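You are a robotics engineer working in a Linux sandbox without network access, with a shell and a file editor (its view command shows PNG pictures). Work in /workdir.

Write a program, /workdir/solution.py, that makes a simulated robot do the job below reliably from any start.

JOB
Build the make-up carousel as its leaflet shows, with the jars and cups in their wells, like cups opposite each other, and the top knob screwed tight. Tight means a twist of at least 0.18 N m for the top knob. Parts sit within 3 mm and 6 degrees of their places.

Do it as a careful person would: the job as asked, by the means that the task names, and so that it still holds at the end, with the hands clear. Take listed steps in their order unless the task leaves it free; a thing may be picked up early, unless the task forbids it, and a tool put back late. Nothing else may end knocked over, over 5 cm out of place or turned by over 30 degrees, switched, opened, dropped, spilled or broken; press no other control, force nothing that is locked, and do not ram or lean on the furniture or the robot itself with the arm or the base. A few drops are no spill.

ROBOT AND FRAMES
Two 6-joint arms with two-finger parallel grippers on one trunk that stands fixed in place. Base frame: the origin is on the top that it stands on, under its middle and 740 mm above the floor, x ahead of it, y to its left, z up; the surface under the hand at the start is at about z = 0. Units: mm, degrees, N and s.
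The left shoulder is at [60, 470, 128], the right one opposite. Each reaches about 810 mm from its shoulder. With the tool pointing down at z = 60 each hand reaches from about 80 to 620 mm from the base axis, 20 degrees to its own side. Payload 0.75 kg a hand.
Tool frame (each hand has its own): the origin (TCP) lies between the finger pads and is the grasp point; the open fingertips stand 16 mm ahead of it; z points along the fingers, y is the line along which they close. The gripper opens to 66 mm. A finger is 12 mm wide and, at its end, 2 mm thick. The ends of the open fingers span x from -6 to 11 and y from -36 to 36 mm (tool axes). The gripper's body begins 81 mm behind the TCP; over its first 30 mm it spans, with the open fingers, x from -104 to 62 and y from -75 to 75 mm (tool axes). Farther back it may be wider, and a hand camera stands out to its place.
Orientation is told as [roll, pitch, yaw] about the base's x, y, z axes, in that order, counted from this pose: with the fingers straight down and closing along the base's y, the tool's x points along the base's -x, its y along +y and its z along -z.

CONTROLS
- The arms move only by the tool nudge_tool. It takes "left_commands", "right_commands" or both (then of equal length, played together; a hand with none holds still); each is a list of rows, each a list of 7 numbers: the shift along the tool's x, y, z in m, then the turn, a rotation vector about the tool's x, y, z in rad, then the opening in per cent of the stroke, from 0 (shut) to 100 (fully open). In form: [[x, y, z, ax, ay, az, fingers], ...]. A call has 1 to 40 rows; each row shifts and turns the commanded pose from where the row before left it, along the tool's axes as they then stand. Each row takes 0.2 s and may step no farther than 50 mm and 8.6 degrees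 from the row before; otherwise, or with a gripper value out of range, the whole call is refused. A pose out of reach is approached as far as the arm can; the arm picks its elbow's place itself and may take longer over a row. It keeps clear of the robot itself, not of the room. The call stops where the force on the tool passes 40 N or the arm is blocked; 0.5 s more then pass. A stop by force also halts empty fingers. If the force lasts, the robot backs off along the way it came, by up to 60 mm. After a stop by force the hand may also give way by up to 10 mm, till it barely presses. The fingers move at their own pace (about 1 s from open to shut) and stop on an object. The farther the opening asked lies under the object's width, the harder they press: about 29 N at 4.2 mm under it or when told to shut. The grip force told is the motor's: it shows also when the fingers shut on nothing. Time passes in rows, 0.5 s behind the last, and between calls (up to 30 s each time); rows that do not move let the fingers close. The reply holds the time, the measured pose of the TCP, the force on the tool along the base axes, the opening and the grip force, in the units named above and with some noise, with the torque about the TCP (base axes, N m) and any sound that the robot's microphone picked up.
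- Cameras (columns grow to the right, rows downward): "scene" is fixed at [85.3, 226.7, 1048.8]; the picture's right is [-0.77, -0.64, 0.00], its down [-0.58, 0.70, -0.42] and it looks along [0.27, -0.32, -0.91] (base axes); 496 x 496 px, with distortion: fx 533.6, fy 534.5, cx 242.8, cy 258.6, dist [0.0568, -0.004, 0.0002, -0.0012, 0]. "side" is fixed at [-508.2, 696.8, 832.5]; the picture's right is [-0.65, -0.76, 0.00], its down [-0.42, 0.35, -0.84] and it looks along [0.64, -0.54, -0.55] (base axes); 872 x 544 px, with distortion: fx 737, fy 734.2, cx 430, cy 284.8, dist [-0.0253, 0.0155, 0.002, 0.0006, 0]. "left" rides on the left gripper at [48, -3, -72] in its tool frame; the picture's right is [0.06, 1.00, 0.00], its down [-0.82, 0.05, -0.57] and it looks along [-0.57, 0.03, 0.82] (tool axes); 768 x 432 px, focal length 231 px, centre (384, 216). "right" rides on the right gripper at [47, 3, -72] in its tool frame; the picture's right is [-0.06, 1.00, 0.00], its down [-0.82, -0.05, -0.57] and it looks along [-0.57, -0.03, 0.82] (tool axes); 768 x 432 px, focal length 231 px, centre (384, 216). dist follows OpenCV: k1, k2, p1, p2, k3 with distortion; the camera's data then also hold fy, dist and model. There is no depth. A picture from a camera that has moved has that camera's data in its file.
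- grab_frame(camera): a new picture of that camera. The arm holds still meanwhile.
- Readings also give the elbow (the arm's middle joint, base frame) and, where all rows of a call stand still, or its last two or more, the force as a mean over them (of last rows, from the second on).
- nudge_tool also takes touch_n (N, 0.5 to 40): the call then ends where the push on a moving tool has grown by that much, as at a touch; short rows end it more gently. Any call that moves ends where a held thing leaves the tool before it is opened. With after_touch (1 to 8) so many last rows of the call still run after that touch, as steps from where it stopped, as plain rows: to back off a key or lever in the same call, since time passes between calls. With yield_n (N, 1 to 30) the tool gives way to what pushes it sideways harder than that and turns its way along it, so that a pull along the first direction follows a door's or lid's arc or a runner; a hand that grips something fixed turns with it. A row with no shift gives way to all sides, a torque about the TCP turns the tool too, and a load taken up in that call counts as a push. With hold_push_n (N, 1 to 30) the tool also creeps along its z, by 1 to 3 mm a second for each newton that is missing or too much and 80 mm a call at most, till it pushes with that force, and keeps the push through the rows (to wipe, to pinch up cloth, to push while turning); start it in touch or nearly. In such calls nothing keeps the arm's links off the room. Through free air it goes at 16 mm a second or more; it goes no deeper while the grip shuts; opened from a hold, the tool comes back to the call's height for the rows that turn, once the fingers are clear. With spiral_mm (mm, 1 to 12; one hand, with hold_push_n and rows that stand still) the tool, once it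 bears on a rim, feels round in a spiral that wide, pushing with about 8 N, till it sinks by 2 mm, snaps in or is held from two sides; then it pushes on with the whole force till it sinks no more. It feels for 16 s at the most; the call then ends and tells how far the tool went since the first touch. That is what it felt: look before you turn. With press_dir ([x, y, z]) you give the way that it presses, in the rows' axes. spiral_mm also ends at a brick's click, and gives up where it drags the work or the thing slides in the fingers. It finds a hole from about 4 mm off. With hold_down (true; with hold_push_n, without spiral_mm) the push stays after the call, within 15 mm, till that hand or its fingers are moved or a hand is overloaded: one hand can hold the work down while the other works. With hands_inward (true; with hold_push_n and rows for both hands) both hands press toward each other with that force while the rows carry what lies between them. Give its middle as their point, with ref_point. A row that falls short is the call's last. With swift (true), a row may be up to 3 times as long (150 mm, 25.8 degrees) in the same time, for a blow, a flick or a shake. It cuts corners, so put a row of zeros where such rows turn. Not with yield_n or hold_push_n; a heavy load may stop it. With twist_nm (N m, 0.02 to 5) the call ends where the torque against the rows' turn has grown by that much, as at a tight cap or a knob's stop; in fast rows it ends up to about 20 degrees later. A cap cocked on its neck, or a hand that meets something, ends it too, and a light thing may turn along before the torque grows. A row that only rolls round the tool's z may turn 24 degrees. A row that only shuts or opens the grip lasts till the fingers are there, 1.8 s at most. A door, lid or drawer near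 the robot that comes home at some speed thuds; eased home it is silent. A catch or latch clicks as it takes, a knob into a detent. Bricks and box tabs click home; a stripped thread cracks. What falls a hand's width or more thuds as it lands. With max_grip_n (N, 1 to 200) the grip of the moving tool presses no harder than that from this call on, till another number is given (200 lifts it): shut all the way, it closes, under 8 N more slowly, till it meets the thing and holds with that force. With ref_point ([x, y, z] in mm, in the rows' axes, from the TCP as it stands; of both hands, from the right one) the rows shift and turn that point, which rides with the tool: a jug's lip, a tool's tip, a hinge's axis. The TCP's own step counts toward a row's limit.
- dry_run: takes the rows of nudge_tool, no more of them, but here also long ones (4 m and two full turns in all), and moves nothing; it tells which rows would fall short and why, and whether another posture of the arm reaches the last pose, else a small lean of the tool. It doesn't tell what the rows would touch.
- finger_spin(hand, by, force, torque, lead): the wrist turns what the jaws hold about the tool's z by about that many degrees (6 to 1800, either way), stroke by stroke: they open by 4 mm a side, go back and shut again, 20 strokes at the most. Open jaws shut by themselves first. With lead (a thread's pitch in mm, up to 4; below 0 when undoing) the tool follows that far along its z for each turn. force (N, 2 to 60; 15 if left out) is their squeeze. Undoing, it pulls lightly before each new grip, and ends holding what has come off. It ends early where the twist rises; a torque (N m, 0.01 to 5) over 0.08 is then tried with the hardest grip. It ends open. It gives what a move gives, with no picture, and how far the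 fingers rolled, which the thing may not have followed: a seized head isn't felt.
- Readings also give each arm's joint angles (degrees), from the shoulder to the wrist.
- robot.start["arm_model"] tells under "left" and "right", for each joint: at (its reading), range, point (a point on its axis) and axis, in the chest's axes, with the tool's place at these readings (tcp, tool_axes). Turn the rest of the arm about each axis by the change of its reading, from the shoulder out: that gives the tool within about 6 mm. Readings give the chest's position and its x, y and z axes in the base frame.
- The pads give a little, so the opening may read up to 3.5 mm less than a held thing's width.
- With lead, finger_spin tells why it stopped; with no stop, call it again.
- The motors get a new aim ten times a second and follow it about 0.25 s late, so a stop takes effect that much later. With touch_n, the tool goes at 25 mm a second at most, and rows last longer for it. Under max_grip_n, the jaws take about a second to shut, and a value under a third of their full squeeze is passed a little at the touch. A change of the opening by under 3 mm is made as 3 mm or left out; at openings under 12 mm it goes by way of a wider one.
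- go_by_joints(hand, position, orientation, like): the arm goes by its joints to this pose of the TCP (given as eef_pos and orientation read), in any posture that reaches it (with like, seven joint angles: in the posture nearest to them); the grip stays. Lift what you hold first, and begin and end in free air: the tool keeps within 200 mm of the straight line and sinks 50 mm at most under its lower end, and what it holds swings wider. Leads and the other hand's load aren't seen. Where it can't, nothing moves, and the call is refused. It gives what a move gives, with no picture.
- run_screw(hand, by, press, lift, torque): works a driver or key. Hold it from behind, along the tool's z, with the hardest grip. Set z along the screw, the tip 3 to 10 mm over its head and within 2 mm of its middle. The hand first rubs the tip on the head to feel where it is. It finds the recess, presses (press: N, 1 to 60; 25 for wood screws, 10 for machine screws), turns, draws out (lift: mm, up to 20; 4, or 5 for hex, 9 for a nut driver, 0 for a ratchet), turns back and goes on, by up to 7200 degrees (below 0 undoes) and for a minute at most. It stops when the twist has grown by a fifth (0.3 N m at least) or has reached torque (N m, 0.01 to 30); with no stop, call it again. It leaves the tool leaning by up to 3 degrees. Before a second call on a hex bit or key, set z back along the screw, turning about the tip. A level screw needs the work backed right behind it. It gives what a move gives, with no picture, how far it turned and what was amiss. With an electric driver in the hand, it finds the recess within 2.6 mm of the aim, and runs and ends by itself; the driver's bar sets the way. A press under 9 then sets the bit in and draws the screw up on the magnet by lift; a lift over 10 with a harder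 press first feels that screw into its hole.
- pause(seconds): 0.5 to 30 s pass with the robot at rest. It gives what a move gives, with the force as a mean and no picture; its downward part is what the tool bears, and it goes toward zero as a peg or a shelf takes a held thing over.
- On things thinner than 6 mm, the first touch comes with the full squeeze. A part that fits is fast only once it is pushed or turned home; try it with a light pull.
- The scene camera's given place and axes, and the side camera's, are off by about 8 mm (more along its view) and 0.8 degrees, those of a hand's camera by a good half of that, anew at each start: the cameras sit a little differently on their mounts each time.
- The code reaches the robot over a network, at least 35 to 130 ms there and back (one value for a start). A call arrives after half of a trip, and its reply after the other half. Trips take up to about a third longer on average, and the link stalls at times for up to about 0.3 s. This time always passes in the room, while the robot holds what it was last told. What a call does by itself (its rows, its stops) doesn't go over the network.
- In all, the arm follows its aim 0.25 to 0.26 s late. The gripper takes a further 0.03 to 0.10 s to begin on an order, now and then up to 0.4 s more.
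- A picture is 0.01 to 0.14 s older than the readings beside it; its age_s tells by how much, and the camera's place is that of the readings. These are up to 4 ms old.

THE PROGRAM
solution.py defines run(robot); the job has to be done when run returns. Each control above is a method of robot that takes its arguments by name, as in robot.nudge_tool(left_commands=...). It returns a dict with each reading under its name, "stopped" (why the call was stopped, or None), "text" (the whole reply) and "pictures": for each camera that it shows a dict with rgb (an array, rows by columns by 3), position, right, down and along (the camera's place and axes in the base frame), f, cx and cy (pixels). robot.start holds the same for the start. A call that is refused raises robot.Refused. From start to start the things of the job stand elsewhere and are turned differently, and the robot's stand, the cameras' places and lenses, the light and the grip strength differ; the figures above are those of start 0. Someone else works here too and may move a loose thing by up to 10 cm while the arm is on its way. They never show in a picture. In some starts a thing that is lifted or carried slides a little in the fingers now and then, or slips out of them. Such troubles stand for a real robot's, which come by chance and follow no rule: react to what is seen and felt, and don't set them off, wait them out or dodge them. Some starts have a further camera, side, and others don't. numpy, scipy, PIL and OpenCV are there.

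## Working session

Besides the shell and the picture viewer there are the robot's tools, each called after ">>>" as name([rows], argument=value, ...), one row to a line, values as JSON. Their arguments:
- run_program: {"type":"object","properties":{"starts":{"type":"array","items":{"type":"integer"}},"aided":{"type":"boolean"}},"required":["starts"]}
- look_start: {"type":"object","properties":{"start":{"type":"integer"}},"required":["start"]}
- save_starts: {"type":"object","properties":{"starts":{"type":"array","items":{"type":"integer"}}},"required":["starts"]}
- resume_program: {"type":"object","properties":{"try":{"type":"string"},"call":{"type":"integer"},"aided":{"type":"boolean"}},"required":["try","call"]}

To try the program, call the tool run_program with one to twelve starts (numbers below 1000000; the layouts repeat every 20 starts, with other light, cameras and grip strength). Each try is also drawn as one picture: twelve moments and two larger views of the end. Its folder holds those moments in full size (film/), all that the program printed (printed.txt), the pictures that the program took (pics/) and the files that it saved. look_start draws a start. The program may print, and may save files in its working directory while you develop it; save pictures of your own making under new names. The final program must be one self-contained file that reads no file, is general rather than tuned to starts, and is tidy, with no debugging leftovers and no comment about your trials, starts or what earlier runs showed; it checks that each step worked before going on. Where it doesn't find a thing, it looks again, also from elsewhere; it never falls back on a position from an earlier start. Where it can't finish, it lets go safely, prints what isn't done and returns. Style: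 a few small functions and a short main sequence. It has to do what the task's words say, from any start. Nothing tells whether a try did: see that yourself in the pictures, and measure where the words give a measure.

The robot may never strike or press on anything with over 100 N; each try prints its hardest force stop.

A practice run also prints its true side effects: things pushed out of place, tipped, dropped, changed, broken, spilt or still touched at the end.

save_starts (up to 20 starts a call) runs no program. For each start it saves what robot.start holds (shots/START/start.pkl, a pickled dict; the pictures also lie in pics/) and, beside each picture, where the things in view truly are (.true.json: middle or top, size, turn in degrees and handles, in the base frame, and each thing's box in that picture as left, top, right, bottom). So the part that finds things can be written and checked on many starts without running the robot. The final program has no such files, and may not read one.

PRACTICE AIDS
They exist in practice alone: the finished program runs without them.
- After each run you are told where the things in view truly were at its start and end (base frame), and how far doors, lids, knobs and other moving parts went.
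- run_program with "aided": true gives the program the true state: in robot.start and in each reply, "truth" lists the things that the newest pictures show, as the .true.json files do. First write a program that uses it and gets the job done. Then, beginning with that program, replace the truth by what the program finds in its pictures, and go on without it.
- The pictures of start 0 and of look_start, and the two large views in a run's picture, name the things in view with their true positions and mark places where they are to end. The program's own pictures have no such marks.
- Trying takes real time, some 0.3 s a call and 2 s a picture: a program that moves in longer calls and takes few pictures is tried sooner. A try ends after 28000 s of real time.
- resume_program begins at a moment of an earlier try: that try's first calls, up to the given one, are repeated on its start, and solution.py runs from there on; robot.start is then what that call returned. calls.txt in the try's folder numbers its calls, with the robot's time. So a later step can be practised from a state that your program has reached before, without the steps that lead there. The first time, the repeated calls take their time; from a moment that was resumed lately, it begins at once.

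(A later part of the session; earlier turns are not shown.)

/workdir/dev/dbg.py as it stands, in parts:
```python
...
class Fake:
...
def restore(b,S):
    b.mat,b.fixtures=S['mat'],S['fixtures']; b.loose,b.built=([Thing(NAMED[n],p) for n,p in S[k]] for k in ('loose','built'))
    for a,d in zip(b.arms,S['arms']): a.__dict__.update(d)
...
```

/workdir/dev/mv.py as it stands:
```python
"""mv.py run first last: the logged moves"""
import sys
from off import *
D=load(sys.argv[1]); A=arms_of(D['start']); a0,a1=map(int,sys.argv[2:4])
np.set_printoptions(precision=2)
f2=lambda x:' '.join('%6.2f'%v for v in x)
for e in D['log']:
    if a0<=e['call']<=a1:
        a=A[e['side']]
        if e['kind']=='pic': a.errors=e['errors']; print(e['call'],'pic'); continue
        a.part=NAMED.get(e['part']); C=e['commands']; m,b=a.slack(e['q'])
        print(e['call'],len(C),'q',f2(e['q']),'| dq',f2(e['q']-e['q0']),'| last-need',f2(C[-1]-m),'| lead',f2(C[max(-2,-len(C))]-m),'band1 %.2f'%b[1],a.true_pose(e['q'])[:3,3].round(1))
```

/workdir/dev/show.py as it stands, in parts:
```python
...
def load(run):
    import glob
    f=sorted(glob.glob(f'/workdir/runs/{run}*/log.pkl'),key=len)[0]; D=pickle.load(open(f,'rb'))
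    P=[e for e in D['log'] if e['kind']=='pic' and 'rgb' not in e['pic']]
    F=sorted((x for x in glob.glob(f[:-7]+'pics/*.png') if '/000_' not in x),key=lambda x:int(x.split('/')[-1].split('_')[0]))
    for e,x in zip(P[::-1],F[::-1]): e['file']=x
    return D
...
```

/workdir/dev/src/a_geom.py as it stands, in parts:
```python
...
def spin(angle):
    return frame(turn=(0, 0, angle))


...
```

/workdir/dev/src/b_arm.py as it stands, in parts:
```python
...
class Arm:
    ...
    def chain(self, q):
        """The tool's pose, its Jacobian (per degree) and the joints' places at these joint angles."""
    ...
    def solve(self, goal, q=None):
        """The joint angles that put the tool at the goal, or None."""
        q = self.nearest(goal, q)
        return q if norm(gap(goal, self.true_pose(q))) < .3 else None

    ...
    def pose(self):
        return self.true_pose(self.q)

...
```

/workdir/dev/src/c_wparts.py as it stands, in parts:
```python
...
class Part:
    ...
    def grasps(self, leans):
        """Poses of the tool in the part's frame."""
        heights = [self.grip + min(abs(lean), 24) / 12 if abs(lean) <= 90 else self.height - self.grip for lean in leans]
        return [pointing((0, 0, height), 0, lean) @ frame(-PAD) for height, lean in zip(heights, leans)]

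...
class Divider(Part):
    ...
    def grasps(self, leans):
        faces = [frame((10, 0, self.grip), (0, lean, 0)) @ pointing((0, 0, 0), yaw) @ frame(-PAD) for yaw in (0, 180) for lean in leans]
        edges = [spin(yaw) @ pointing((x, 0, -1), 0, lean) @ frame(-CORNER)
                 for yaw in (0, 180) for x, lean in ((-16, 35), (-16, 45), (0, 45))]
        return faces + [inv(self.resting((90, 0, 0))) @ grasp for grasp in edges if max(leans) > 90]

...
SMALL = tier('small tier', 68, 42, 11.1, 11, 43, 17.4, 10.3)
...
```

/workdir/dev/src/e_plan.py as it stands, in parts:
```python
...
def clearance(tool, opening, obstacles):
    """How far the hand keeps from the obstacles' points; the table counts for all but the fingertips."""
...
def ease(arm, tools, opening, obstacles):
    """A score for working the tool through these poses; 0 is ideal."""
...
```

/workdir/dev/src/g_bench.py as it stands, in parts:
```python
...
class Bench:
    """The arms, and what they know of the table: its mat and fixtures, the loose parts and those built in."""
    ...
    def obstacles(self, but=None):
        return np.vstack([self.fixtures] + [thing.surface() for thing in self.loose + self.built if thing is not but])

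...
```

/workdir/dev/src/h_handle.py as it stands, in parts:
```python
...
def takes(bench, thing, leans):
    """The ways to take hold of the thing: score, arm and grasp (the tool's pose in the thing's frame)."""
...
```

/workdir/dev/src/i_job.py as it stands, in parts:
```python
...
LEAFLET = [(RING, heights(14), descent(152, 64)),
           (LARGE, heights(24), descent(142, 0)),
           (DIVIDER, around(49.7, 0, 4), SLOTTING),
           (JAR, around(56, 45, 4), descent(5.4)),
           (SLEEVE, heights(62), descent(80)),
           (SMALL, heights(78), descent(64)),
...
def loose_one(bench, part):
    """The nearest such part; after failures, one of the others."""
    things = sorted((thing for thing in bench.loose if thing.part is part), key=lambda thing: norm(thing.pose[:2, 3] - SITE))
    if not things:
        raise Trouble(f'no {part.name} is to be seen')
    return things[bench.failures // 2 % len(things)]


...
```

>>> run_program(starts=[4,17,33,46])

```text
start 4: the program ran to its end; ended at 2208 s after 1079 calls; force stops 0; side effects: none; picture: runs/031_start4/film.png
truly, at the start (base frame, mm): carousel foot middle [421.0, 31.0, 91.0], turned -62.0 degrees; bearing ring middle [374.0, 409.0, 13.0], turned 50.0 degrees; spacer sleeve middle [479.0, 405.0, 16.0], turned 176.0 degrees; collar middle [272.0, 77.0, 13.0], turned -90.0 degrees; large tier middle [425.0, 240.0, 39.0], turned -90.0 degrees; small tier middle [440.0, -185.0, 29.0], turned -90.0 degrees; divider middle [365.0, -335.0, 31.0], turned -90.0 degrees; powder jar middle [278.0, 18.0, 23.0], turned 16.0 degrees; tall cup middle [314.0, -133.0, 27.0], turned -13.0 degrees; divider middle [410.0, -335.0, 31.0], turned -90.0 degrees; powder jar middle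 [280.0, 210.0, 23.0], turned -90.0 degrees; low cup middle [297.0, -229.0, 21.0], turned 174.0 degrees; divider middle [455.0, -335.0, 31.0], turned -90.0 degrees; powder jar middle [280.0, 275.0, 23.0], turned -90.0 degrees; tall cup middle [119.0, -328.0, 19.0], turned 101.0 degrees; divider middle [500.0, -335.0, 31.0], turned -90.0 degrees
truly, at the end (base frame, mm): carousel foot middle [168.0, 13.0, 83.0], turned -43.0 degrees; bearing ring middle [168.0, 12.0, 19.0], turned -107.0 degrees; spacer sleeve middle [479.0, 405.0, 16.0], turned 176.0 degrees; collar middle [272.0, 77.0, 13.0], turned -90.0 degrees; large tier middle [168.0, 13.0, 66.0], turned -118.0 degrees; small tier middle [440.0, -185.0, 29.0], turned -90.0 degrees; divider middle [365.0, -335.0, 31.0], turned -90.0 degrees; powder jar middle [268.0, 16.0, 23.0], turned 17.0 degrees; tall cup middle [314.0, -133.0, 27.0], turned -13.0 degrees; divider middle [410.0, -335.0, 31.0], turned -90.0 degrees; powder jar middle [280.0, 210.0, 23.0], turned -90.0 degrees; low cup middle [297.0, -229.0, 21.0], turned 174.0 degrees; divider middle [455.0, -335.0, 31.0], turned -90.0 degrees; powder jar middle [280.0, 275.0, 23.0], turned -90.0 degrees; tall cup middle [119.0, -328.0, 19.0], turned 101.0 degrees; divider middle [500.0, -335.0, 31.0], turned -90.0 degrees
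1) div(496,-335,11) tal(113,-327,0) tal(310,-132,8) low(274,-366,8) low(293,-228,8) jar(282,376,8) jar(276,274,8) jar(276,209,8) jar(264,16,8) kno(287,-75,8) sle(476,404,8) col(268,76,8)
!! 2184#1074 survey 42 lacks large tier
!! 2184#1074 survey: no large tier is to be seen
Trouble: no large tier is to be seen.
Not done: large tier, small tier, divider, tall cup, low cup, powder jar, top knob, spacer sleeve, collar, tightening the knob.



................................................................................................................................................................................................................................................................................................................................................................................................................................................................................................................................................................................................................................................................................................................................................................................................................................................................................................................................................................................................................................................................................................................................................................................................................................................
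SUMMARY t 2208.1 cpu 758 steps 3
221#94 DROP foot [343.7 33.8 88.0]
224#96 set down: dropped
372#174 survey 28 lacks
444#196 held foot [0.9 1.8 0.9 -1.6 -0.1 -0.0] 0.26
573#258 misplaced large tier [1.5 -3.1 10.1 -0.0 -1.6 1.1]
578#262 placed large tier: the carousel is no longer there
789#378 survey 42 lacks large tier
789#378 survey: no large tier is to be seen
1021#494 survey 42 lacks large tier
1021#494 survey: no large tier is to be seen
1249#610 survey 42 lacks large tier
1249#610 survey: no large tier is to be seen
1484#726 survey 42 lacks large tier
1484#726 survey: no large tier is to be seen
1717#842 survey 42 lacks large tier
1717#842 survey: no large tier is to be seen
1949#958 survey 42 lacks large tier
1949#958 survey: no large tier is to be seen
2184#1074 survey 42 lacks large tier
2184#1074 survey: no large tier is to be seen

start 17: the program ran to its end; ended at 2459 s after 1252 calls; force stops 0; side effects: none; picture: runs/031_start17/film.png
truly, at the start (base frame, mm): carousel foot middle [390.0, 15.0, 91.0], turned -90.0 degrees; bearing ring middle [368.0, 385.0, 13.0], turned 163.0 degrees; spacer sleeve middle [484.0, 378.0, 16.0], turned -125.0 degrees; collar middle [357.0, 120.0, 13.0], turned -49.0 degrees; large tier middle [425.0, 240.0, 39.0], turned -90.0 degrees; small tier middle [440.0, -185.0, 29.0], turned -90.0 degrees; divider middle [365.0, -335.0, 31.0], turned -90.0 degrees; powder jar middle [280.0, 145.0, 23.0], turned -90.0 degrees; tall cup middle [309.0, -125.0, 27.0], turned -26.0 degrees; divider middle [410.0, -335.0, 31.0], turned -90.0 degrees; powder jar middle [271.0, 196.0, 23.0], turned 120.0 degrees; low cup middle [290.0, -183.0, 21.0], turned -90.0 degrees; divider middle [455.0, -335.0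, 31.0], turned -90.0 degrees; powder jar middle [280.0, 275.0, 23.0], turned -90.0 degrees; tall cup middle [181.0, -303.0, 19.0], turned 10.0 degrees; divider middle [500.0, -335.0, 31.0], turned -90.0 degrees
truly, at the end (base frame, mm): carousel foot middle [165.0, 7.0, 83.0], turned -63.0 degrees; bearing ring middle [165.0, 7.0, 19.0], turned 89.0 degrees; spacer sleeve middle [165.0, 7.0, 94.0], turned 175.0 degrees; collar middle [164.0, 7.0, 148.0], turned -88.0 degrees; large tier middle [166.0, 7.0, 55.0], turned -120.0 degrees; small tier middle [165.0, 7.0, 123.0], turned -31.0 degrees; divider middle [210.0, -19.0, 48.0], turned 150.0 degrees; powder jar middle [112.0, -7.0, 42.0], turned 170.0 degrees; tall cup middle [155.0, 48.0, 125.0], turned 20.0 degrees; divider middle [141.0, -36.0, 48.0], turned 60.0 degrees; powder jar middle [180.0, -47.0, 42.0], turned -103.0 degrees; low cup middle [207.0, 17.0, 119.0], turned -135.0 degrees; divider middle [123.0, 31.0, 48.0], turned 150.0 degrees; powder jar middle [152.0, 60.0, 42.0], turned 56.0 degrees; tall cup middle [175.0, -35.0, 125.0], turned 52.0 degrees; divider middle [190.0, 50.0, 48.0], turned 60.0 degrees
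.3 1.6]
   grip 28.30 32.90
 stroke 0.60 173.29 ft 0.09
   sight #1213 [-0.2 0.3 -0.6 -0.0 -0.1 0.0] 0.85 1.00
   settle 2 [-0.1 -0.4 3.7]
   grip 29.00 33.10
 stroke 0.84 172.72 ft 0.09
   sight #1234 [-0.0 0.3 -0.7 -0.0 -0.0 0.0] 0.85 1.00
   settle 2 [0.3 0.6 4.3]
   grip 28.30 33.00
 stroke 2.37 172.00 ft 0.30
   base #1247 [-0.3 3.7 -0.3 0.0 -0.0 -1.2] 0.80 0.34
   sight #1247 [0.4 -3.2 -0.2 0.1 0.1 0.0] 0.94 1.00
The carousel is built and its knob is tight.



................................................................................................................................................................................................................................................................................................................................................................................................................................................................................................................................................................................................................................................................................................................................................................................................................................................................................................................................................................................................................................................................................................................................................................................................................................................
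SUMMARY t 2458.6 cpu 211 steps 20
222#94 DROP foot [313.2 27.0 87.0]
224#96 set down: dropped
362#174 survey 28 lacks
537#266 DROP divider [356.9 -326.3 73.1]
539#268 insert divider: dropped
676#346 survey 28 lacks
706#360 held divider [-1.8 0.8 2.0 -1.0 -1.9 -0.4] 0.90
754#385 held divider [0.2 0.7 -3.5 -0.8 0.2 0.1] 0.96
875#436 held divider [1.4 2.2 1.6 -1.7 1.1 0.0] 0.97
971#478 held divider [0.3 0.8 -3.6 -1.0 0.4 0.3] 1.00
1277#621 held powder jar [0.6 0.4 -2.5 -0.2 -0.1 -0.0] 0.97
1592#785 DROP low cup [121.1 -5.5 118.0]
1595#787 insert low cup: dropped
1727#853 rearrange top knob [259.6 -60.1 8.0] 0.00
1758#868 DROP top knob [273.1 -65.1 71.9]
1760#870 set down: dropped
1825#914 reversed top knob 180.00
1825#914 rearrange top knob [314.3 -87.8 27.7] 180.00
1866#933 rearrange top knob [405.0 -133.9 22.8] 80.92

start 33: the program ran to its end; ended at 2656 s after 1327 calls; force stops 0; side effects: none; picture: runs/031_start33/film.png
truly, at the start (base frame, mm): carousel foot middle [390.0, 15.0, 91.0], turned -90.0 degrees; bearing ring middle [380.0, 387.0, 13.0], turned 110.0 degrees; spacer sleeve middle [440.0, 390.0, 16.0], turned -90.0 degrees; collar middle [282.0, 15.0, 13.0], turned 60.0 degrees; large tier middle [425.0, 240.0, 39.0], turned -90.0 degrees; small tier middle [418.0, -184.0, 29.0], turned -150.0 degrees; divider middle [365.0, -335.0, 31.0], turned -90.0 degrees; powder jar middle [280.0, 145.0, 23.0], turned -90.0 degrees; tall cup middle [290.0, -115.0, 27.0], turned -90.0 degrees; divider middle [410.0, -335.0, 31.0], turned -90.0 degrees; powder jar middle [280.0, 210.0, 23.0], turned -90.0 degrees; low cup middle [277.0, -197.0, 21.0], turned 136.0 degrees; divider middle [455.0, -335.0, 31.0], turned -90.0 degrees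; powder jar middle [296.0, 264.0, 23.0], turned -162.0 degrees; tall cup middle [230.0, -362.0, 23.0], turned -100.0 degrees; divider middle [500.0, -335.0, 31.0], turned -90.0 degrees
truly, at the end (base frame, mm): carousel foot middle [161.0, 4.0, 83.0], turned 164.0 degrees; bearing ring middle [161.0, 4.0, 19.0], turned 20.0 degrees; spacer sleeve middle [161.0, 3.0, 94.0], turned -163.0 degrees; collar middle [161.0, 3.0, 148.0], turned 124.0 degrees; large tier middle [161.0, 3.0, 55.0], turned -153.0 degrees; small tier middle [161.0, 3.0, 123.0], turned -154.0 degrees; divider middle [183.0, -41.0, 48.0], turned 117.0 degrees; powder jar middle [144.0, -49.0, 42.0], turned 80.0 degrees; tall cup middle [175.0, 44.0, 125.0], turned -78.0 degrees; divider middle [116.0, -19.0, 48.0], turned -154.0 degrees; powder jar middle [108.0, 20.0, 42.0], turned 154.0 degrees; low cup middle [202.0, -10.0, 119.0], turned -125.0 degrees; divider middle [206.0, 26.0, 48.0], turned -153.0 degrees; powder jar middle [179.0, 56.0, 42.0], turned -50.0 degrees; tall cup middle [147.0, -36.0, 125.0], turned 115.0 degrees; divider middle [140.0, 47.0, 48.0], turned -63.0 degrees

 stroke 0.58 173.59 ft 0.08
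   sight #1269 [-0.0 0.1 -0.5 0.1 0.1 0.0] 0.89 1.00
   settle 2 [0.0 0.5 3.4]
   grip 28.10 33.00
 stroke 0.59 173.06 ft 0.07
   sight #1287 [0.2 0.5 -0.6 0.0 0.0 -0.0] 0.90 1.00
   settle 3 [-0.6 -0.0 2.1]
   grip 28.90 33.00
 stroke 0.61 172.46 ft 0.07
   sight #1306 [0.1 0.4 -0.7 0.0 0.1 0.0] 0.91 1.00
   settle 5 [0.1 -0.9 -0.9]
   grip 28.10 33.20
 stroke 2.47 171.72 ft 0.34
   base #1322 [-1.7 3.9 -0.7 0.1 0.0 -0.9] 0.84 0.39
   sight #1322 [1.7 -4.0 -0.4 0.1 0.0 0.0] 0.91 1.00
The carousel is built and its knob is tight.



................................................................................................................................................................................................................................................................................................................................................................................................................................................................................................................................................................................................................................................................................................................................................................................................................................................................................................................................................................................................................................................................................................................................................................................................................................................
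SUMMARY t 2656.0 cpu 438 steps 20
377#175 held divider [-0.5 -0.0 -3.1 -0.0 -0.5 -0.2] 1.00
433#205 held divider [0.6 2.6 2.7 -0.9 0.0 0.2] 0.85
594#284 DROP divider [320.9 -130.0 83.6]
596#286 insert divider: dropped
649#326 rearrange divider [373.3 -118.2 10.0] 89.75
725#350 rearrange divider [185.0 198.1 34.3] 90.09
759#364 held divider [-2.1 0.3 -2.4 -0.4 -0.9 -0.4] 0.97
853#412 DROP powder jar [284.6 141.3 71.9]
855#414 insert powder jar: dropped
1113#542 DROP powder jar [217.8 -18.0 29.7]
1115#544 insert powder jar: dropped
1372#674 DROP small tier [301.7 -100.5 116.2]
1374#676 insert small tier: dropped
1598#792 survey 42 lacks tall cup
1859#917 held tall cup [-0.2 -0.0 -3.5 1.8 -1.1 -0.0] 0.86
1870#922 tall cup x3

start 46: the program ran to its end; ended at 3792 s after 2081 calls; force stops 0; side effects: none; picture: runs/031_start46/film.png
truly, at the start (base frame, mm): carousel foot middle [429.0, 36.0, 91.0], turned 161.0 degrees; bearing ring middle [179.0, 291.0, 5.0], turned -30.0 degrees; spacer sleeve middle [471.0, 404.0, 16.0], turned 115.0 degrees; collar middle [275.0, 93.0, 13.0], turned 138.0 degrees; large tier middle [425.0, 240.0, 39.0], turned -90.0 degrees; small tier middle [440.0, -185.0, 29.0], turned -90.0 degrees; divider middle [365.0, -335.0, 31.0], turned -90.0 degrees; powder jar middle [280.0, 145.0, 23.0], turned -90.0 degrees; tall cup middle [290.0, -115.0, 27.0], turned -90.0 degrees; divider middle [410.0, -335.0, 31.0], turned -90.0 degrees; powder jar middle [271.0, 206.0, 23.0], turned 85.0 degrees; low cup middle [321.0, -191.0, 21.0], turned -38.0 degrees; divider middle [455.0, -335.0, 31.0], turned -90.0 degrees; powder jar middle [280.0, 275.0, 23.0], turned -90.0 degrees; tall cup middle [234.0, -268.0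, 24.0], turned 118.0 degrees; divider middle [500.0, -335.0, 31.0], turned -90.0 degrees
truly, at the end (base frame, mm): carousel foot middle [130.0, 63.0, 83.0], turned 51.0 degrees; bearing ring middle [130.0, 64.0, 19.0], turned 177.0 degrees; spacer sleeve middle [129.0, 63.0, 94.0], turned 33.0 degrees; collar middle [275.0, 93.0, 13.0], turned 138.0 degrees; large tier middle [129.0, 63.0, 55.0], turned -73.0 degrees; small tier middle [124.0, -160.0, 21.0], turned -87.0 degrees; divider middle [176.0, 77.0, 48.0], turned -163.0 degrees; powder jar middle [103.0, 14.0, 43.0], turned -149.0 degrees; tall cup middle [290.0, -115.0, 27.0], turned -90.0 degrees; divider middle [115.0, 110.0, 48.0], turned -73.0 degrees; powder jar middle [178.0, 36.0, 43.0], turned 117.0 degrees; low cup middle [321.0, -191.0, 21.0], turned -38.0 degrees; divider middle [82.0, 48.0, 48.0], turned 17.0 degrees; powder jar middle [156.0, 113.0, 43.0], turned -108.0 degrees; tall cup middle [234.0, -268.0, 24.0], turned 118.0 degrees; divider middle [144.0, 15.0, 48.0], turned -73.0 degrees
....................................................................................................................................................................................................................................................................................................................................................................................................................................................................................................................................................................................................................................................................................................................................................................................................................................................................................................................................................................................................
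SUMMARY t 3792.2 cpu 564 steps 13
 [125.5 -159.2 -0.5] 0.10
2904#1560 set down: the small tier could not be built in
2964#1600 rearrange small tier [126.0 -159.4 0.0] 0.00
3024#1619 rearrange small tier [126.1 -159.8 -0.3] 0.21
3054#1638 rearrange small tier [126.1 -158.6 -0.3] 0.08
3084#1657 rearrange small tier [126.1 -159.5 -0.4] 0.21
3113#1676 rearrange small tier [126.3 -155.1 -0.4] 0.15
3142#1695 rearrange small tier [125.8 -158.9 -0.4] 0.22
3172#1714 rearrange small tier [126.0 -159.6 -0.3] 0.15
3201#1733 rearrange small tier [126.0 -159.3 -0.5] 0.19
3230#1752 rearrange small tier [125.7 -160.0 -0.4] 0.28
3262#1772 set down: the small tier could not be built in
3321#1812 rearrange small tier [126.7 -160.4 0.0] 0.00
3374#1831 rearrange small tier [125.8 -158.4 -0.4] 0.22
3404#1850 rearrange small tier [126.3 -157.7 -0.4] 0.24
3434#1869 rearrange small tier [125.9 -158.6 -0.5] 0.17
3463#1888 rearrange small tier [125.5 -159.3 -0.4] 0.20
3492#1907 rearrange small tier [125.7 -158.7 -0.4] 0.12
3527#1928 rearrange small tier [126.2 -159.5 -0.6] 0.19
3557#1947 rearrange small tier [126.0 -159.6 -0.2] 0.18
3586#1966 rearrange small tier [126.0 -158.7 -0.3] 0.11
3615#1985 set down: the small tier could not be built in
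3673#2025 rearrange small tier [126.0 -159.0 0.0] 0.00
3732#2044 rearrange small tier [125.9 -158.4 -0.6] 0.15
3761#2063 rearrange small tier [126.0 -159.3 -0.5] 0.19
3779#2075 set down: the right arm was stopped: stopped in row 4 (right hand): the held thing left the tool; the commanded pose is
```

```bash
cd /workdir/runs; sed -n 1,75p 031_start4/printed.txt | cut -c1-420
```

```text
STEP 0  call 2 t 1.80
calibrated 24 0.58
calibrated 32 0.51
survey 26 pictures [241.5 -403.5] [520.5 433.5] lar(421,239,8) sma(435,-185,8) foo(417,30,8) div(496,-334,11) div(451,-335,11) div(405,-335,11) div(360,-334,11) rin(371,409,8) tal(114,-327,0) tal(310,-132,8) low(293,-228,8) low(274,-366,8) jar(274,18,8) jar(277,209,8) jar(282,376,8) jar(276,275,8) kno(286,-75,8) sle(475,404,8) col(268,76,8)
 pick foot left [417.6 30.6 8.0] tilt 0.00 lean 24.00 yaw -58.97 t 159.20
   sight #87 [0.0 0.2 -0.3 1.3 1.0 0.0] 0.86 0.63
   settle 1 [-1.0 -0.6 0.2]
   sight #90 [-0.3 -0.3 -0.1 -1.0 -0.8 -0.0] 0.89 0.68
   move [0.4 -1.7 1.0] [2.1 -2.4 0.5]
   grip 7.60 32.70
 set down [162.0 -6.0 0.0]
!! 221#94 DROP foot [343.7 33.8 88.0]
!! 224#96 set down: dropped
Trouble: dropped.
survey 28 pictures [241.5 -403.5] [520.5 433.5] lar(421,239,8) sma(436,-184,8) foo(323,36,24/12) div(361,-334,11) div(450,-335,11) div(406,-334,11) div(498,-335,11) rin(371,409,8) tal(114,-327,0) tal(310,-132,8) low(274,-366,8) low(293,-228,8) jar(282,377,8) jar(277,275,8) jar(276,209,8) kno(286,-75,8) sle(476,404,8) col(268,77,8) jar(399,-217,21/141)
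!! 372#174 survey 28 lacks
 pick foot left [323.8 36.9 23.8] tilt 12.84 lean 12.00 yaw 20.89 t 372.90
   sight #181 [0.3 -0.2 0.8 -0.2 2.5 -0.2] 0.92 0.81
   settle 6 [-0.8 0.0 5.4]
   sight #189 [-0.1 -0.2 -0.0 0.0 -0.1 0.0] 0.93 0.80
   move [-0.2 0.5 -0.7] [0.7 -0.7 0.0]
   grip 7.60 33.60
 set down [162.0 3.0 0.0]
   held 7.6 #196 [0.9 1.8 0.9 -1.6 -0.1 -0.0] 0.26 0.57
!! 444#196 held foot [0.9 1.8 0.9 -1.6 -0.1 -0.0] 0.26
   move [0.1 -1.9 3.1] [-0.1 -3.2 -5.7]
   move [0.8 1.9 7.0] [0.4 1.2 6.4]
   sight #201 [1.6 11.2 -0.1 -1.0 0.2 0.1] 0.84 0.80
STEP 1 bearing ring call 201 t 453.50
 plan bearing ring -2.40 0 cpu 0.60
 pick bearing ring left [371.2 409.1 8.0] tilt 0.00 lean 12.00 yaw 80.00 t 453.50
   sight #205 [0.3 0.0 -0.9 -0.0 0.0 -0.0] 0.73 1.00
   settle 2 [0.8 0.1 1.7]
   sight #209 [0.1 -0.0 0.3 -0.1 -0.1 0.0] 0.78 1.00
   move [0.4 0.6 0.7] [1.5 -0.6 -0.3]
   grip 46.70 33.00
 insert [164.3 15.4 14.0] yaw -78.79
   held 46.7 #216 [-0.0 -0.1 -0.2 -0.0 -0.5 0.0] 0.88 0.84
   base #216 [-0.3 0.5 -0.2 0.0 0.0 0.1] 0.80 0.55
   settle 3 [-0.2 0.1 2.4]
   move [-0.1 -0.4 2.4] [-0.7 2.1 -1.1]
   move [-0.1 0.1 1.8] [-0.4 2.8 -2.2]
   base #224 [-0.3 0.0 -0.3 0.1 0.1 0.1] 0.81 0.75
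   seated #224 [-0.0 -1.0 -1.6 -4.9 -2.3 -0.0] 0.86 1.00
STEP 2 large tier call 228 t 513.00
 plan large tier -7.65 0 cpu 0.25
   base #232 [0.1 -0.0 -0.5 0.0 0.1 0.0] 0.89 0.77
 pick large tier left [421.8 239.9 8.0] tilt 0.00 lean 0.00 yaw -30.10 t 520.20
   sight #236 [0.2 -0.3 -0.4 0.0 0.1 0.1] 0.91 0.74
   settle 1 [0.7 0.1 1.1]
   sight #239 [-0.1 -0.0 -0.0 0.0 -0.0 -0.0] 0.88 0.68
   move [0.3 0.2 1.3] [-1.0 1.1 -0.3]
   grip 25.30 32.60
 insert [163.8 15.9 24.0] yaw -58.76
   held 25.3 #246 [-0.2 0.3 0.5 0.0 0.0 -0.1] 0.80 0.54
   base #246 [0.0 0.0 0.0 0.0 0.0 0.0] 0.00 0.00
   settle 3 [-0.4 0.3 3.6]
   move [0.5 -0.8 -0.9] [1.9 -4.8 0.0]
   move [0.1 -2.9 9.8] [0.6 -1.2 6.6]
   seated #254 [1.5 -3.1 10.1 -0.0 -1.6 1.1] 0.78 0.90
!! 573#258 misplaced large tier [1.5 -3.1 10.1 -0.0 -1.6 1.1]
 plan large tier -8.10 0 cpu 0.26
   base #262 [1.3 2.3 -0.0 0.0 -0.0 0.0] 0.16 0.77
!! 578#262 placed large tier: the carousel is no longer there
Trouble: the carousel is no longer there.
survey 42 pictures [241.5 -403.5] [520.5 433.5] sma(436,-184,8) div(360,-334,11) div(450,-335,11) div(405,-334,11) div(495,-335,11) tal(113,-327,0) tal(310,-132,8) low(274,-366,8) low(293,-228,8) jar(282,377,8) jar(277,275,8) jar(276,209,8) jar(264,16,8) kno(286,-75,8) sle(476,404,8) col(268,76,8)
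!! 789#378 survey 42 lacks large tier
!! 789#378 survey: no large tier is to be seen
Trouble: no large tier is to be seen.
survey 42 pictures [241.5 -403.5] [520.5 433.5] sma(435,-185,8) div(360,-334,11) div(451,-334,11) div(405,-333,11) div(495,-334,11) tal(310,-132,8) tal(114,-327,0) low(292,-228,8) low(274,-366,8) jar(277,275,8) jar(277,209,8) jar(265,16,8) jar(282,377,8) kno(286,-75,8) sle(476,404,8) col(268,76,8)
!! 1021#494 survey 42 lacks large tier
!! 1021#494 survey: no large tier is to be seen
Trouble: no large tier is to be seen.
survey 42 pictures [241.5 -403.5] [520.5 433.5] sma(436,-184,8) div(360,-333,11) div(405,-334,11) div(450,-334,11) div(495,-335,11) tal(310,-132,8) tal(114,-328,0) low(293,-228,8) low(274,-366,8) jar(276,210,8) jar(276,274,8) jar(264,15,8) jar(282,376,8) kno(286,-75,8) sle(475,404,8) col(268,77,8)
!! 1249#610 survey 42 lacks large tier
```

```bash
cd /workdir/runs; grep -n "^!!\|^STEP\|^survey\| set down\| base " 031_start46/printed.txt | cut -c1-260 | head -90
```

```text
1:STEP 0  call 2 t 1.60
4:survey 26 pictures [247.5 -403.5] [526.5 433.5] lar(426,239,8) sma(440,-184,8) foo(430,35,8) div(365,-334,11) div(455,-334,11) div(410,-334,11) div(500,-334,11) rin(181,290,0) tal(291,-114,8) low(322,-190,8) low(173,-302,0) jar(273,206,8) jar(282,275,8) jar(
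11: set down [162.0 -6.0 0.0]
13:!! 228#97 held foot [3.2 -3.6 -0.8 -2.3 1.3 0.2] 0.92
17:STEP 1 bearing ring call 102 t 236.80
27:   base #118 [6.8 3.2 0.0 -0.0 0.0 0.0] 0.12 0.54
28:!! 278#118 insert bearing ring: the carousel is no longer there
30: set down [360.0 3.0 8.0]
35:survey 14 pictures [247.5 -403.5] [526.5 433.5] lar(426,239,8) sma(440,-184,8) div(455,-334,11) div(410,-334,11) div(366,-334,11) div(500,-334,11) rin(358,2,8) tal(291,-114,8) low(321,-190,8) low(173,-303,0) jar(266,396,8) jar(282,275,8) jar(282,144,8) jar(
45:   base #184 [0.2 0.0 -0.2 0.0 -0.0 -0.0] 0.88 0.54
49:   base #192 [0.2 -0.2 -0.3 0.1 0.0 -0.0] 0.87 1.00
51:STEP 2 large tier call 194 t 431.40
53:   base #198 [-0.1 0.3 -0.3 0.0 0.0 0.0] 0.93 0.77
61:!! 455#209 DROP large tier [427.1 239.8 71.1]
62:!! 457#211 insert large tier: dropped
64:survey 14 pictures [247.5 -403.5] [526.5 433.5] lar(426,239,8) sma(440,-184,8) div(455,-334,11) div(410,-334,11) div(365,-334,11) div(500,-334,11) tal(290,-114,8) low(321,-190,8) low(173,-303,0) jar(266,396,8) jar(281,144,8) jar(273,205,8) jar(282,274,8) kn
66:   base #258 [0.7 0.2 -0.2 0.0 -0.0 0.0] 0.90 0.77
75:   base #272 [0.0 0.0 0.0 0.0 0.0 0.0] 0.00 0.00
80:STEP 3 divider call 282 t 601.60
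90:   base #300 [-0.7 0.1 -0.3 0.0 0.0 0.0] 0.79 0.62
96:   base #314 [0.4 0.2 -0.3 0.2 0.0 0.5] 0.80 0.62
98:STEP 4 divider call 316 t 674.70
101:   base #323 [0.4 0.0 -0.3 -0.0 -0.1 -0.1] 0.87 0.76
105:   base #331 [-0.5 -0.9 -0.3 0.0 -0.1 0.1] 0.86 0.73
114:   base #349 [-0.3 0.1 -0.3 0.0 0.1 -0.0] 0.79 0.59
120:   base #358 [0.9 0.9 -0.4 0.1 0.1 1.2] 0.80 0.60
122:STEP 5 divider call 360 t 771.20
125:   base #367 [0.3 -0.0 -0.3 -0.0 -0.1 0.0] 0.82 0.75
129:   base #375 [-0.0 -0.1 -0.1 0.1 0.0 -0.7] 0.84 0.74
138:   base #394 [-0.3 -0.1 -0.2 -0.0 -0.0 0.1] 0.83 0.56
144:   base #408 [-0.0 -0.0 -0.4 0.1 0.1 1.0] 0.83 0.59
146:STEP 6 divider call 410 t 883.60
149:   base #417 [0.1 0.3 -0.4 0.1 -0.1 -0.0] 0.82 0.72
153:   base #425 [-0.2 -0.4 -0.3 -0.0 -0.1 0.2] 0.85 0.73
162:!! 958#443 held divider [-0.7 0.2 -3.5 -0.3 -1.0 0.0] 1.00
163:   base #443 [-0.4 -0.1 -0.2 -0.0 0.0 0.1] 0.82 0.55
169:   base #451 [1.4 0.4 -0.3 0.2 0.1 0.5] 0.83 0.56
171:STEP 7 powder jar call 453 t 976.30
181:   base #470 [-0.2 -0.6 -0.3 0.1 -0.1 -0.1] 0.85 0.38
185:   base #477 [-0.3 0.4 -0.2 0.2 -0.0 0.3] 0.76 0.61
187:STEP 8 powder jar call 479 t 1027.50
197:   base #493 [0.1 -0.0 -0.3 0.1 0.1 -0.1] 0.81 0.29
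201:   base #500 [-0.0 -0.1 -0.3 -0.0 0.2 -0.1] 0.72 0.53
203:STEP 9 powder jar call 502 t 1071.90
213:   base #517 [-0.1 0.3 0.0 -0.2 -0.1 0.3] 0.68 0.29
217:   base #529 [-0.1 -1.5 -0.3 -0.0 -0.0 0.5] 0.70 0.31
219:STEP 10 powder jar call 531 t 1133.70
222:   base #535 [-0.5 0.4 -0.1 0.0 0.1 -0.5] 0.86 0.44
226:   base #543 [-0.0 -0.4 -0.1 0.1 -0.0 0.6] 0.88 0.45
235:   base #557 [0.2 0.1 -0.1 -0.1 -0.0 -0.2] 0.89 0.22
239:   base #564 [-0.1 -0.2 -0.2 0.0 -0.2 0.4] 0.77 0.41
241:STEP 11 spacer sleeve call 566 t 1202.10
250:!! 1232#578 DROP spacer sleeve [438.6 367.6 71.8]
251:!! 1234#580 insert spacer sleeve: dropped
253:survey 14 pictures [247.5 -403.5] [526.5 433.5] sma(441,-184,8) tal(290,-114,8) low(321,-190,8) low(173,-303,0) kno(273,-46,8) sle(442,367,8) col(276,93,8) tal(242,-266,6/24)
263:   base #637 [-0.1 0.1 -0.1 -0.0 -0.0 -0.3] 0.96 0.28
267:   base #644 [0.1 -0.1 -0.2 0.2 0.0 0.0] 0.82 0.34
269:STEP 12 small tier call 646 t 1362.20
271:!! 1362#646 rearrange small tier [441.1 -184.8 8.0] 0.00
278: set down [414.0 -78.0 8.0]
284:!! 1400#668 rearrange small tier [415.0 -77.3 7.7] 0.13
291: set down [414.0 -78.0 8.0]
297:!! 1430#687 rearrange small tier [415.6 -77.4 7.9] 0.06
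304: set down [414.0 -78.0 8.0]
310:!! 1460#706 rearrange small tier [414.6 -78.7 7.7] 0.04
317: set down [414.0 -78.0 8.0]
318:!! 1481#720 set down: the right arm was stopped: stopped in row 4 (right hand): the held thing left the tool; the commanded pose is 
320:survey 14 pictures [247.5 -403.5] [526.5 433.5] sma(415,-78,8) tal(291,-114,8) low(321,-190,8) low(173,-303,0) kno(273,-46,8) col(276,93,8) tal(242,-266,5/23)
322:!! 1539#761 rearrange small tier [415.1 -78.1 8.0] 0.00
329: set down [126.0 -159.0 0.0]
335:!! 1597#780 rearrange small tier [126.5 -158.6 -0.4] 0.08
342: set down [126.0 -159.0 0.0]
348:!! 1626#799 rearrange small tier [126.5 -159.0 -0.5] 0.06
355: set down [126.0 -159.0 0.0]
361:!! 1656#818 rearrange small tier [126.2 -159.2 -0.3] 0.12
368: set down [126.0 -159.0 0.0]
374:!! 1686#837 rearrange small tier [126.1 -159.5 -0.3] 0.14
381: set down [126.0 -159.0 0.0]
387:!! 1718#857 rearrange small tier [126.0 -159.0 -0.4] 0.15
394: set down [126.0 -159.0 0.0]
400:!! 1747#876 rearrange small tier [126.0 -159.5 -0.4] 0.18
407: set down [126.0 -159.0 0.0]
413:!! 1777#895 rearrange small tier [125.8 -159.4 -0.5] 0.25
420: set down [126.0 -159.0 0.0]
426:!! 1806#914 rearrange small tier [125.6 -159.9 -0.6] 0.24
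433: set down [126.0 -159.0 0.0]
434:!! 1826#926 set down: the right arm was stopped: stopped in row 4 (right hand): the held thing left the tool; the commanded pose is 
436:survey 14 pictures [247.5 -403.5] [526.5 433.5] sma(126,-161,0) tal(291,-114,8) low(321,-190,8) low(173,-303,0) kno(273,-46,8) col(276,93,8) tal(242,-266,6/24)
438:!! 1887#967 rearrange small tier [126.3 -162.0 0.0] 0.00
445: set down [126.0 -159.0 0.0]
```

```bash
cd /workdir/dev; cat t47.py | head -12; cat > t55.py <<'E'
import off
from off import *
G=off.__dict__; G['say']=lambda *a:None
D=load('031_start46'); b=Bench(Fake(D['start'])); restore(b,D['check'][12])
t=loose_one(b,SMALL); seats,way=[(s,w) for p,s,w in LEAFLET if p is SMALL][0]
print([(round(s,1),a.side) for s,a,g in takes(b,t,[0])])
base=b.base.pose.copy()
for arm in b.arms:
  g=SMALL.grasps([0])[0]; ob=b.obstacles(t)
  for turn in range(0,360,30):
    tools=[base@seats[0]@s@spin(turn)@g for s in way]
    qs=[arm.solve(T) for T in tools]
    print(arm.side,turn,round(ease(arm,tools,28,ob),1),[round(clearance(T,28,ob)) for T in tools],qs[0], None if qs[0] is None else round(distance_matrix(np.linspace(*arm.chain(qs[0])[2][[2,4]],8),ob).min()))
E
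python3 t55.py; grep -h -A14 "no longer there" ../runs/026_start12/printed.txt | grep "base\|!!\|survey" | cut -c1-150 | head -20
```

```text
"""plans for parts in odd stances"""
from off import *
import sys
def bench_of(n):
    S=pickle.load(open(f'/workdir/shots/{n}/start.pkl','rb')); b=Bench(Fake(S)); D=pickle.load(open(f'lay/{n}.pkl','rb')); b.mat=D['mat']; b.fixtures=fixtures(b.mat); b.loose=[Thing(NAMED[n],p) for n,p in D['loose']]; return b
if __name__=='__main__':
  b=bench_of(10)
  for part in (TALL,LOW,JAR,KNOB,SLEEVE):
    t=[t for t in b.loose if t.part is part][0]; old=t.pose; t.pose=frame(old[:3,3])@part.resting((0,180,0)); o=[]
    for _ in range(4):
        c=time.time(); w=takes(b,t,range(-135,136,15)); p=onto_table(b,t,w)
        o.append((len(w),p and (p[0].side,round(tilt(p[1]@DOWN)),p[2][:3,3].round().tolist(),round(tilt(p[2]))),round(time.time()-c)))
[(np.float64(-1.0), 'right')]
left 0 -1.0 [30, 18, 10] [78.9 10.5 78.9  1.7 92.1 99.7] 199
left 30 -1.4 [30, 18, 10] [ 78.9  10.2  79.3   1.7  91.9 129.7] 199
left 60 -6.3 [30, 18, 10] [ 79.1  10.   79.6   1.6  91.8 159.9] 198
left 90 -11.6 [30, 18, 10] [  79.3    9.9   79.6    1.6   91.8 -169.9] 196
left 120 -1.3 [30, 18, 10] [  79.5   10.    79.5    1.6   91.9 -139.6] 195
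left 150 -1.3 [30, 18, 10] [  79.7   10.3   79.1    1.6   92.  -109.5] 194
left 180 -0.9 [30, 18, 10] [ 79.7  10.6  78.7   1.6  92.1 -79.5] 193
left 210 -1.0 [30, 18, 10] [ 79.6  10.9  78.3   1.6  92.3 -49.6] 194
left 240 -0.7 [30, 18, 10] [ 79.5  11.1  78.    1.6  92.4 -19.7] 195
left 270 -0.9 [30, 18, 10] [79.2 11.2 77.9  1.6 92.4 10.1] 196
left 300 -0.8 [30, 18, 10] [79.  11.  78.1  1.7 92.3 39.8] 198
left 330 -1.1 [30, 18, 10] [78.9 10.8 78.4  1.7 92.2 69.7] 199
right 0 -inf [30, 18, 10] None None
right 30 -inf [30, 18, 10] None None
right 60 -inf [30, 18, 10] None None
right 90 -inf [30, 18, 10] None None
right 120 -inf [30, 18, 10] None None
right 150 -inf [30, 18, 10] None None
right 180 -inf [30, 18, 10] None None
right 210 -inf [30, 18, 10] None None
right 240 -inf [30, 18, 10] None None
right 270 -inf [30, 18, 10] None None
right 300 -inf [30, 18, 10] None None
right 330 -inf [30, 18, 10] None None
!! 758#364 insert powder jar: the carousel is no longer there
   base #382 [0.0 0.6 -0.0 0.0 0.0 0.1] 0.88 0.19
survey 12 pictures [247.5 -400.5] [526.5 436.5] sma(443,-180,8) tal(113,-305,0) tal(283,-105,8) low(326,-266,8) jar(288,265,8) jar(200,374,0) jar(280,
!! 869#428 insert powder jar: the carousel is no longer there
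!! 876#433 held powder jar [-0.6 2.5 -4.0 -2.3 -0.3 0.0] 0.39
   base #446 [-0.4 0.4 -0.0 -0.0 -0.0 0.0] 1.00 0.10
   base #448 [-0.1 -0.8 -0.4 0.0 -0.0 0.0] 0.82 0.54
survey 12 pictures [247.5 -400.5] [526.5 436.5] sma(443,-180,8) tal(113,-305,0) low(326,-266,8) jar(288,265,8) jar(284,208,8) jar(201,374,0) kno(341,-
!! 982#490 insert powder jar: the carousel is no longer there
!! 989#495 held powder jar [-0.2 -0.0 -4.2 -0.3 0.4 -0.0] 0.94
   base #508 [-0.1 1.3 -0.0 -0.0 0.0 0.0] 1.00 0.10
   base #510 [-0.2 0.3 -0.3 0.1 -0.0 0.4] 0.80 0.54
survey 12 pictures [247.5 -400.5] [526.5 436.5] sma(443,-180,8) tal(283,-106,8) tal(113,-305,0) low(326,-266,8) jar(288,265,8) jar(284,208,8) jar(201,
```

```bash
cd /workdir/runs; for d in 02[0-8]_* 031_*; do grep -H "^!!.*no longer there\|^!!.*left the tool\|^!!.*slipped\|^!!.*did not get" $d/printed.txt 2>/dev/null | head -4 | cut -c1-130; done | sed 's/printed.txt:!!//; s/stopped: stopped in//'
```

```text
023_start2/ 343#164 pick bearing ring: the fingers did not get the bearing ring
023_start2/ 429#211 pick bearing ring: the fingers did not get the bearing ring
023_start2/ 517#258 pick bearing ring: the fingers did not get the bearing ring
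023_start2/ 605#305 pick bearing ring: the fingers did not get the bearing ring
025_start9/ 962#467 insert powder jar: the carousel is no longer there
025_start9/ 1447#731 pick top knob: the top knob is no longer there
026_start10/ 855#419 insert powder jar: the left arm was  row 6 (left hand): the held thing left 
026_start11/ 235#106 pick foot: the foot is no longer there
026_start11/ 1035#514 insert spacer sleeve: the left arm was  row 28 (left hand): the held thing 
026_start12/ 758#364 insert powder jar: the carousel is no longer there
026_start12/ 869#428 insert powder jar: the carousel is no longer there
026_start12/ 982#490 insert powder jar: the carousel is no longer there
026_start17/ 402#193 insert divider: the carousel is no longer there
026_start17/ 515#253 insert divider: the carousel is no longer there
026_start17/ 636#313 insert divider: the carousel is no longer there
026_start17/ 756#373 insert divider: the carousel is no longer there
026_start19/ 889#422 pick powder jar: the fingers did not get the powder jar
026_start27/ 235#105 pick foot: the foot is no longer there
026_start33/ 271#127 pick bearing ring: the bearing ring is no longer there
026_start33/ 972#489 pick powder jar: the fingers did not get the powder jar
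026_start33/ 1054#540 pick powder jar: the fingers did not get the powder jar
026_start33/ 1136#589 pick powder jar: the fingers did not get the powder jar
026_start4/ 253#113 set down: the right arm was  row 7 (right hand): the held thing left the tool
026_start4/ 558#269 insert divider: the right arm was  row 5 (right hand): the held thing left th
026_start4/ 961#474 pick divider: the divider is no longer there
026_start4/ 1041#517 pick divider: the divider is no longer there
026_start8/ 790#367 insert powder jar: the left arm was  row 11 (left hand): the held thing left 
028_start14/ 857#415 pick bearing ring: the bearing ring is no longer there
028_start14/ 1933#965 pick powder jar: the left arm was  row 8 (left hand): the held thing left t
028_start17/ 472#222 pick foot: the fingers did not get the foot
028_start17/ 724#348 pick foot: the fingers did not get the foot
028_start17/ 944#469 pick foot: the foot is no longer there
028_start17/ 1175#589 pick foot: the foot is no longer there
028_start4/ 393#184 pick foot: the foot is no longer there
028_start4/ 633#307 pick foot: the foot is no longer there
028_start4/ 734#354 pick foot: the foot is no longer there
028_start4/ 840#403 pick foot: the fingers did not get the foot
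031_start4/ 578#262 placed large tier: the carousel is no longer there
031_start46/ 278#118 insert bearing ring: the carousel is no longer there
031_start46/ 1481#720 set down: the right arm was  row 4 (right hand): the held thing left the to
031_start46/ 1826#926 set down: the right arm was  row 4 (right hand): the held thing left the to
031_start46/ 3779#2075 set down: the right arm was  row 4 (right hand): the held thing left the t
```

```bash
cd /workdir/runs; sed -n 311,319p 031_start46/printed.txt | cut -c1-260; cd ../dev; python3 mv.py 031_start46 716 721 | cut -c1-60,170-260
```

```text
 pick small tier right [414.6 -78.7 7.7] tilt 0.04 lean 0.00 yaw 40.01 t 1460.20
   sight #710 [-0.2 0.4 0.0 -0.0 0.0 0.0] 0.92 0.91
   settle 1 [0.4 -0.0 2.5]
   sight #713 [-0.3 -0.4 -0.1 -0.1 0.1 0.0] 0.88 0.82
   move [-0.4 0.1 1.3] [-1.1 -1.4 -0.1]
   grip 20.90 26.10
 set down [414.0 -78.0 8.0]
!! 1481#720 set down: the right arm was stopped: stopped in row 4 (right hand): the held thing left the tool; the commanded pose is 
Trouble: the right arm was stopped: stopped in row 4 (right hand): the held thing left the tool; the commanded pose is now the measured one.
716 8 q  48.24  38.82  60.12  -0.89  81.37   4.55 | dq   0.076  -0.21   0.08   0.17  -0.15 band1 0.89 [415.2 -76.6  78. ]
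717 4 q  48.23  37.89  54.62  -0.89  87.70   4.45 | dq  -0.088   0.35  -0.10   0.05   0.25 band1 0.89 [415.6 -76.3 115.3]
720 7 q  48.23  39.15  61.49  -1.12  79.39   4.62 | dq   0.014   0.82   0.21  -0.48   0.04 band1 0.89 [416.2 -76.7  67.9]
```

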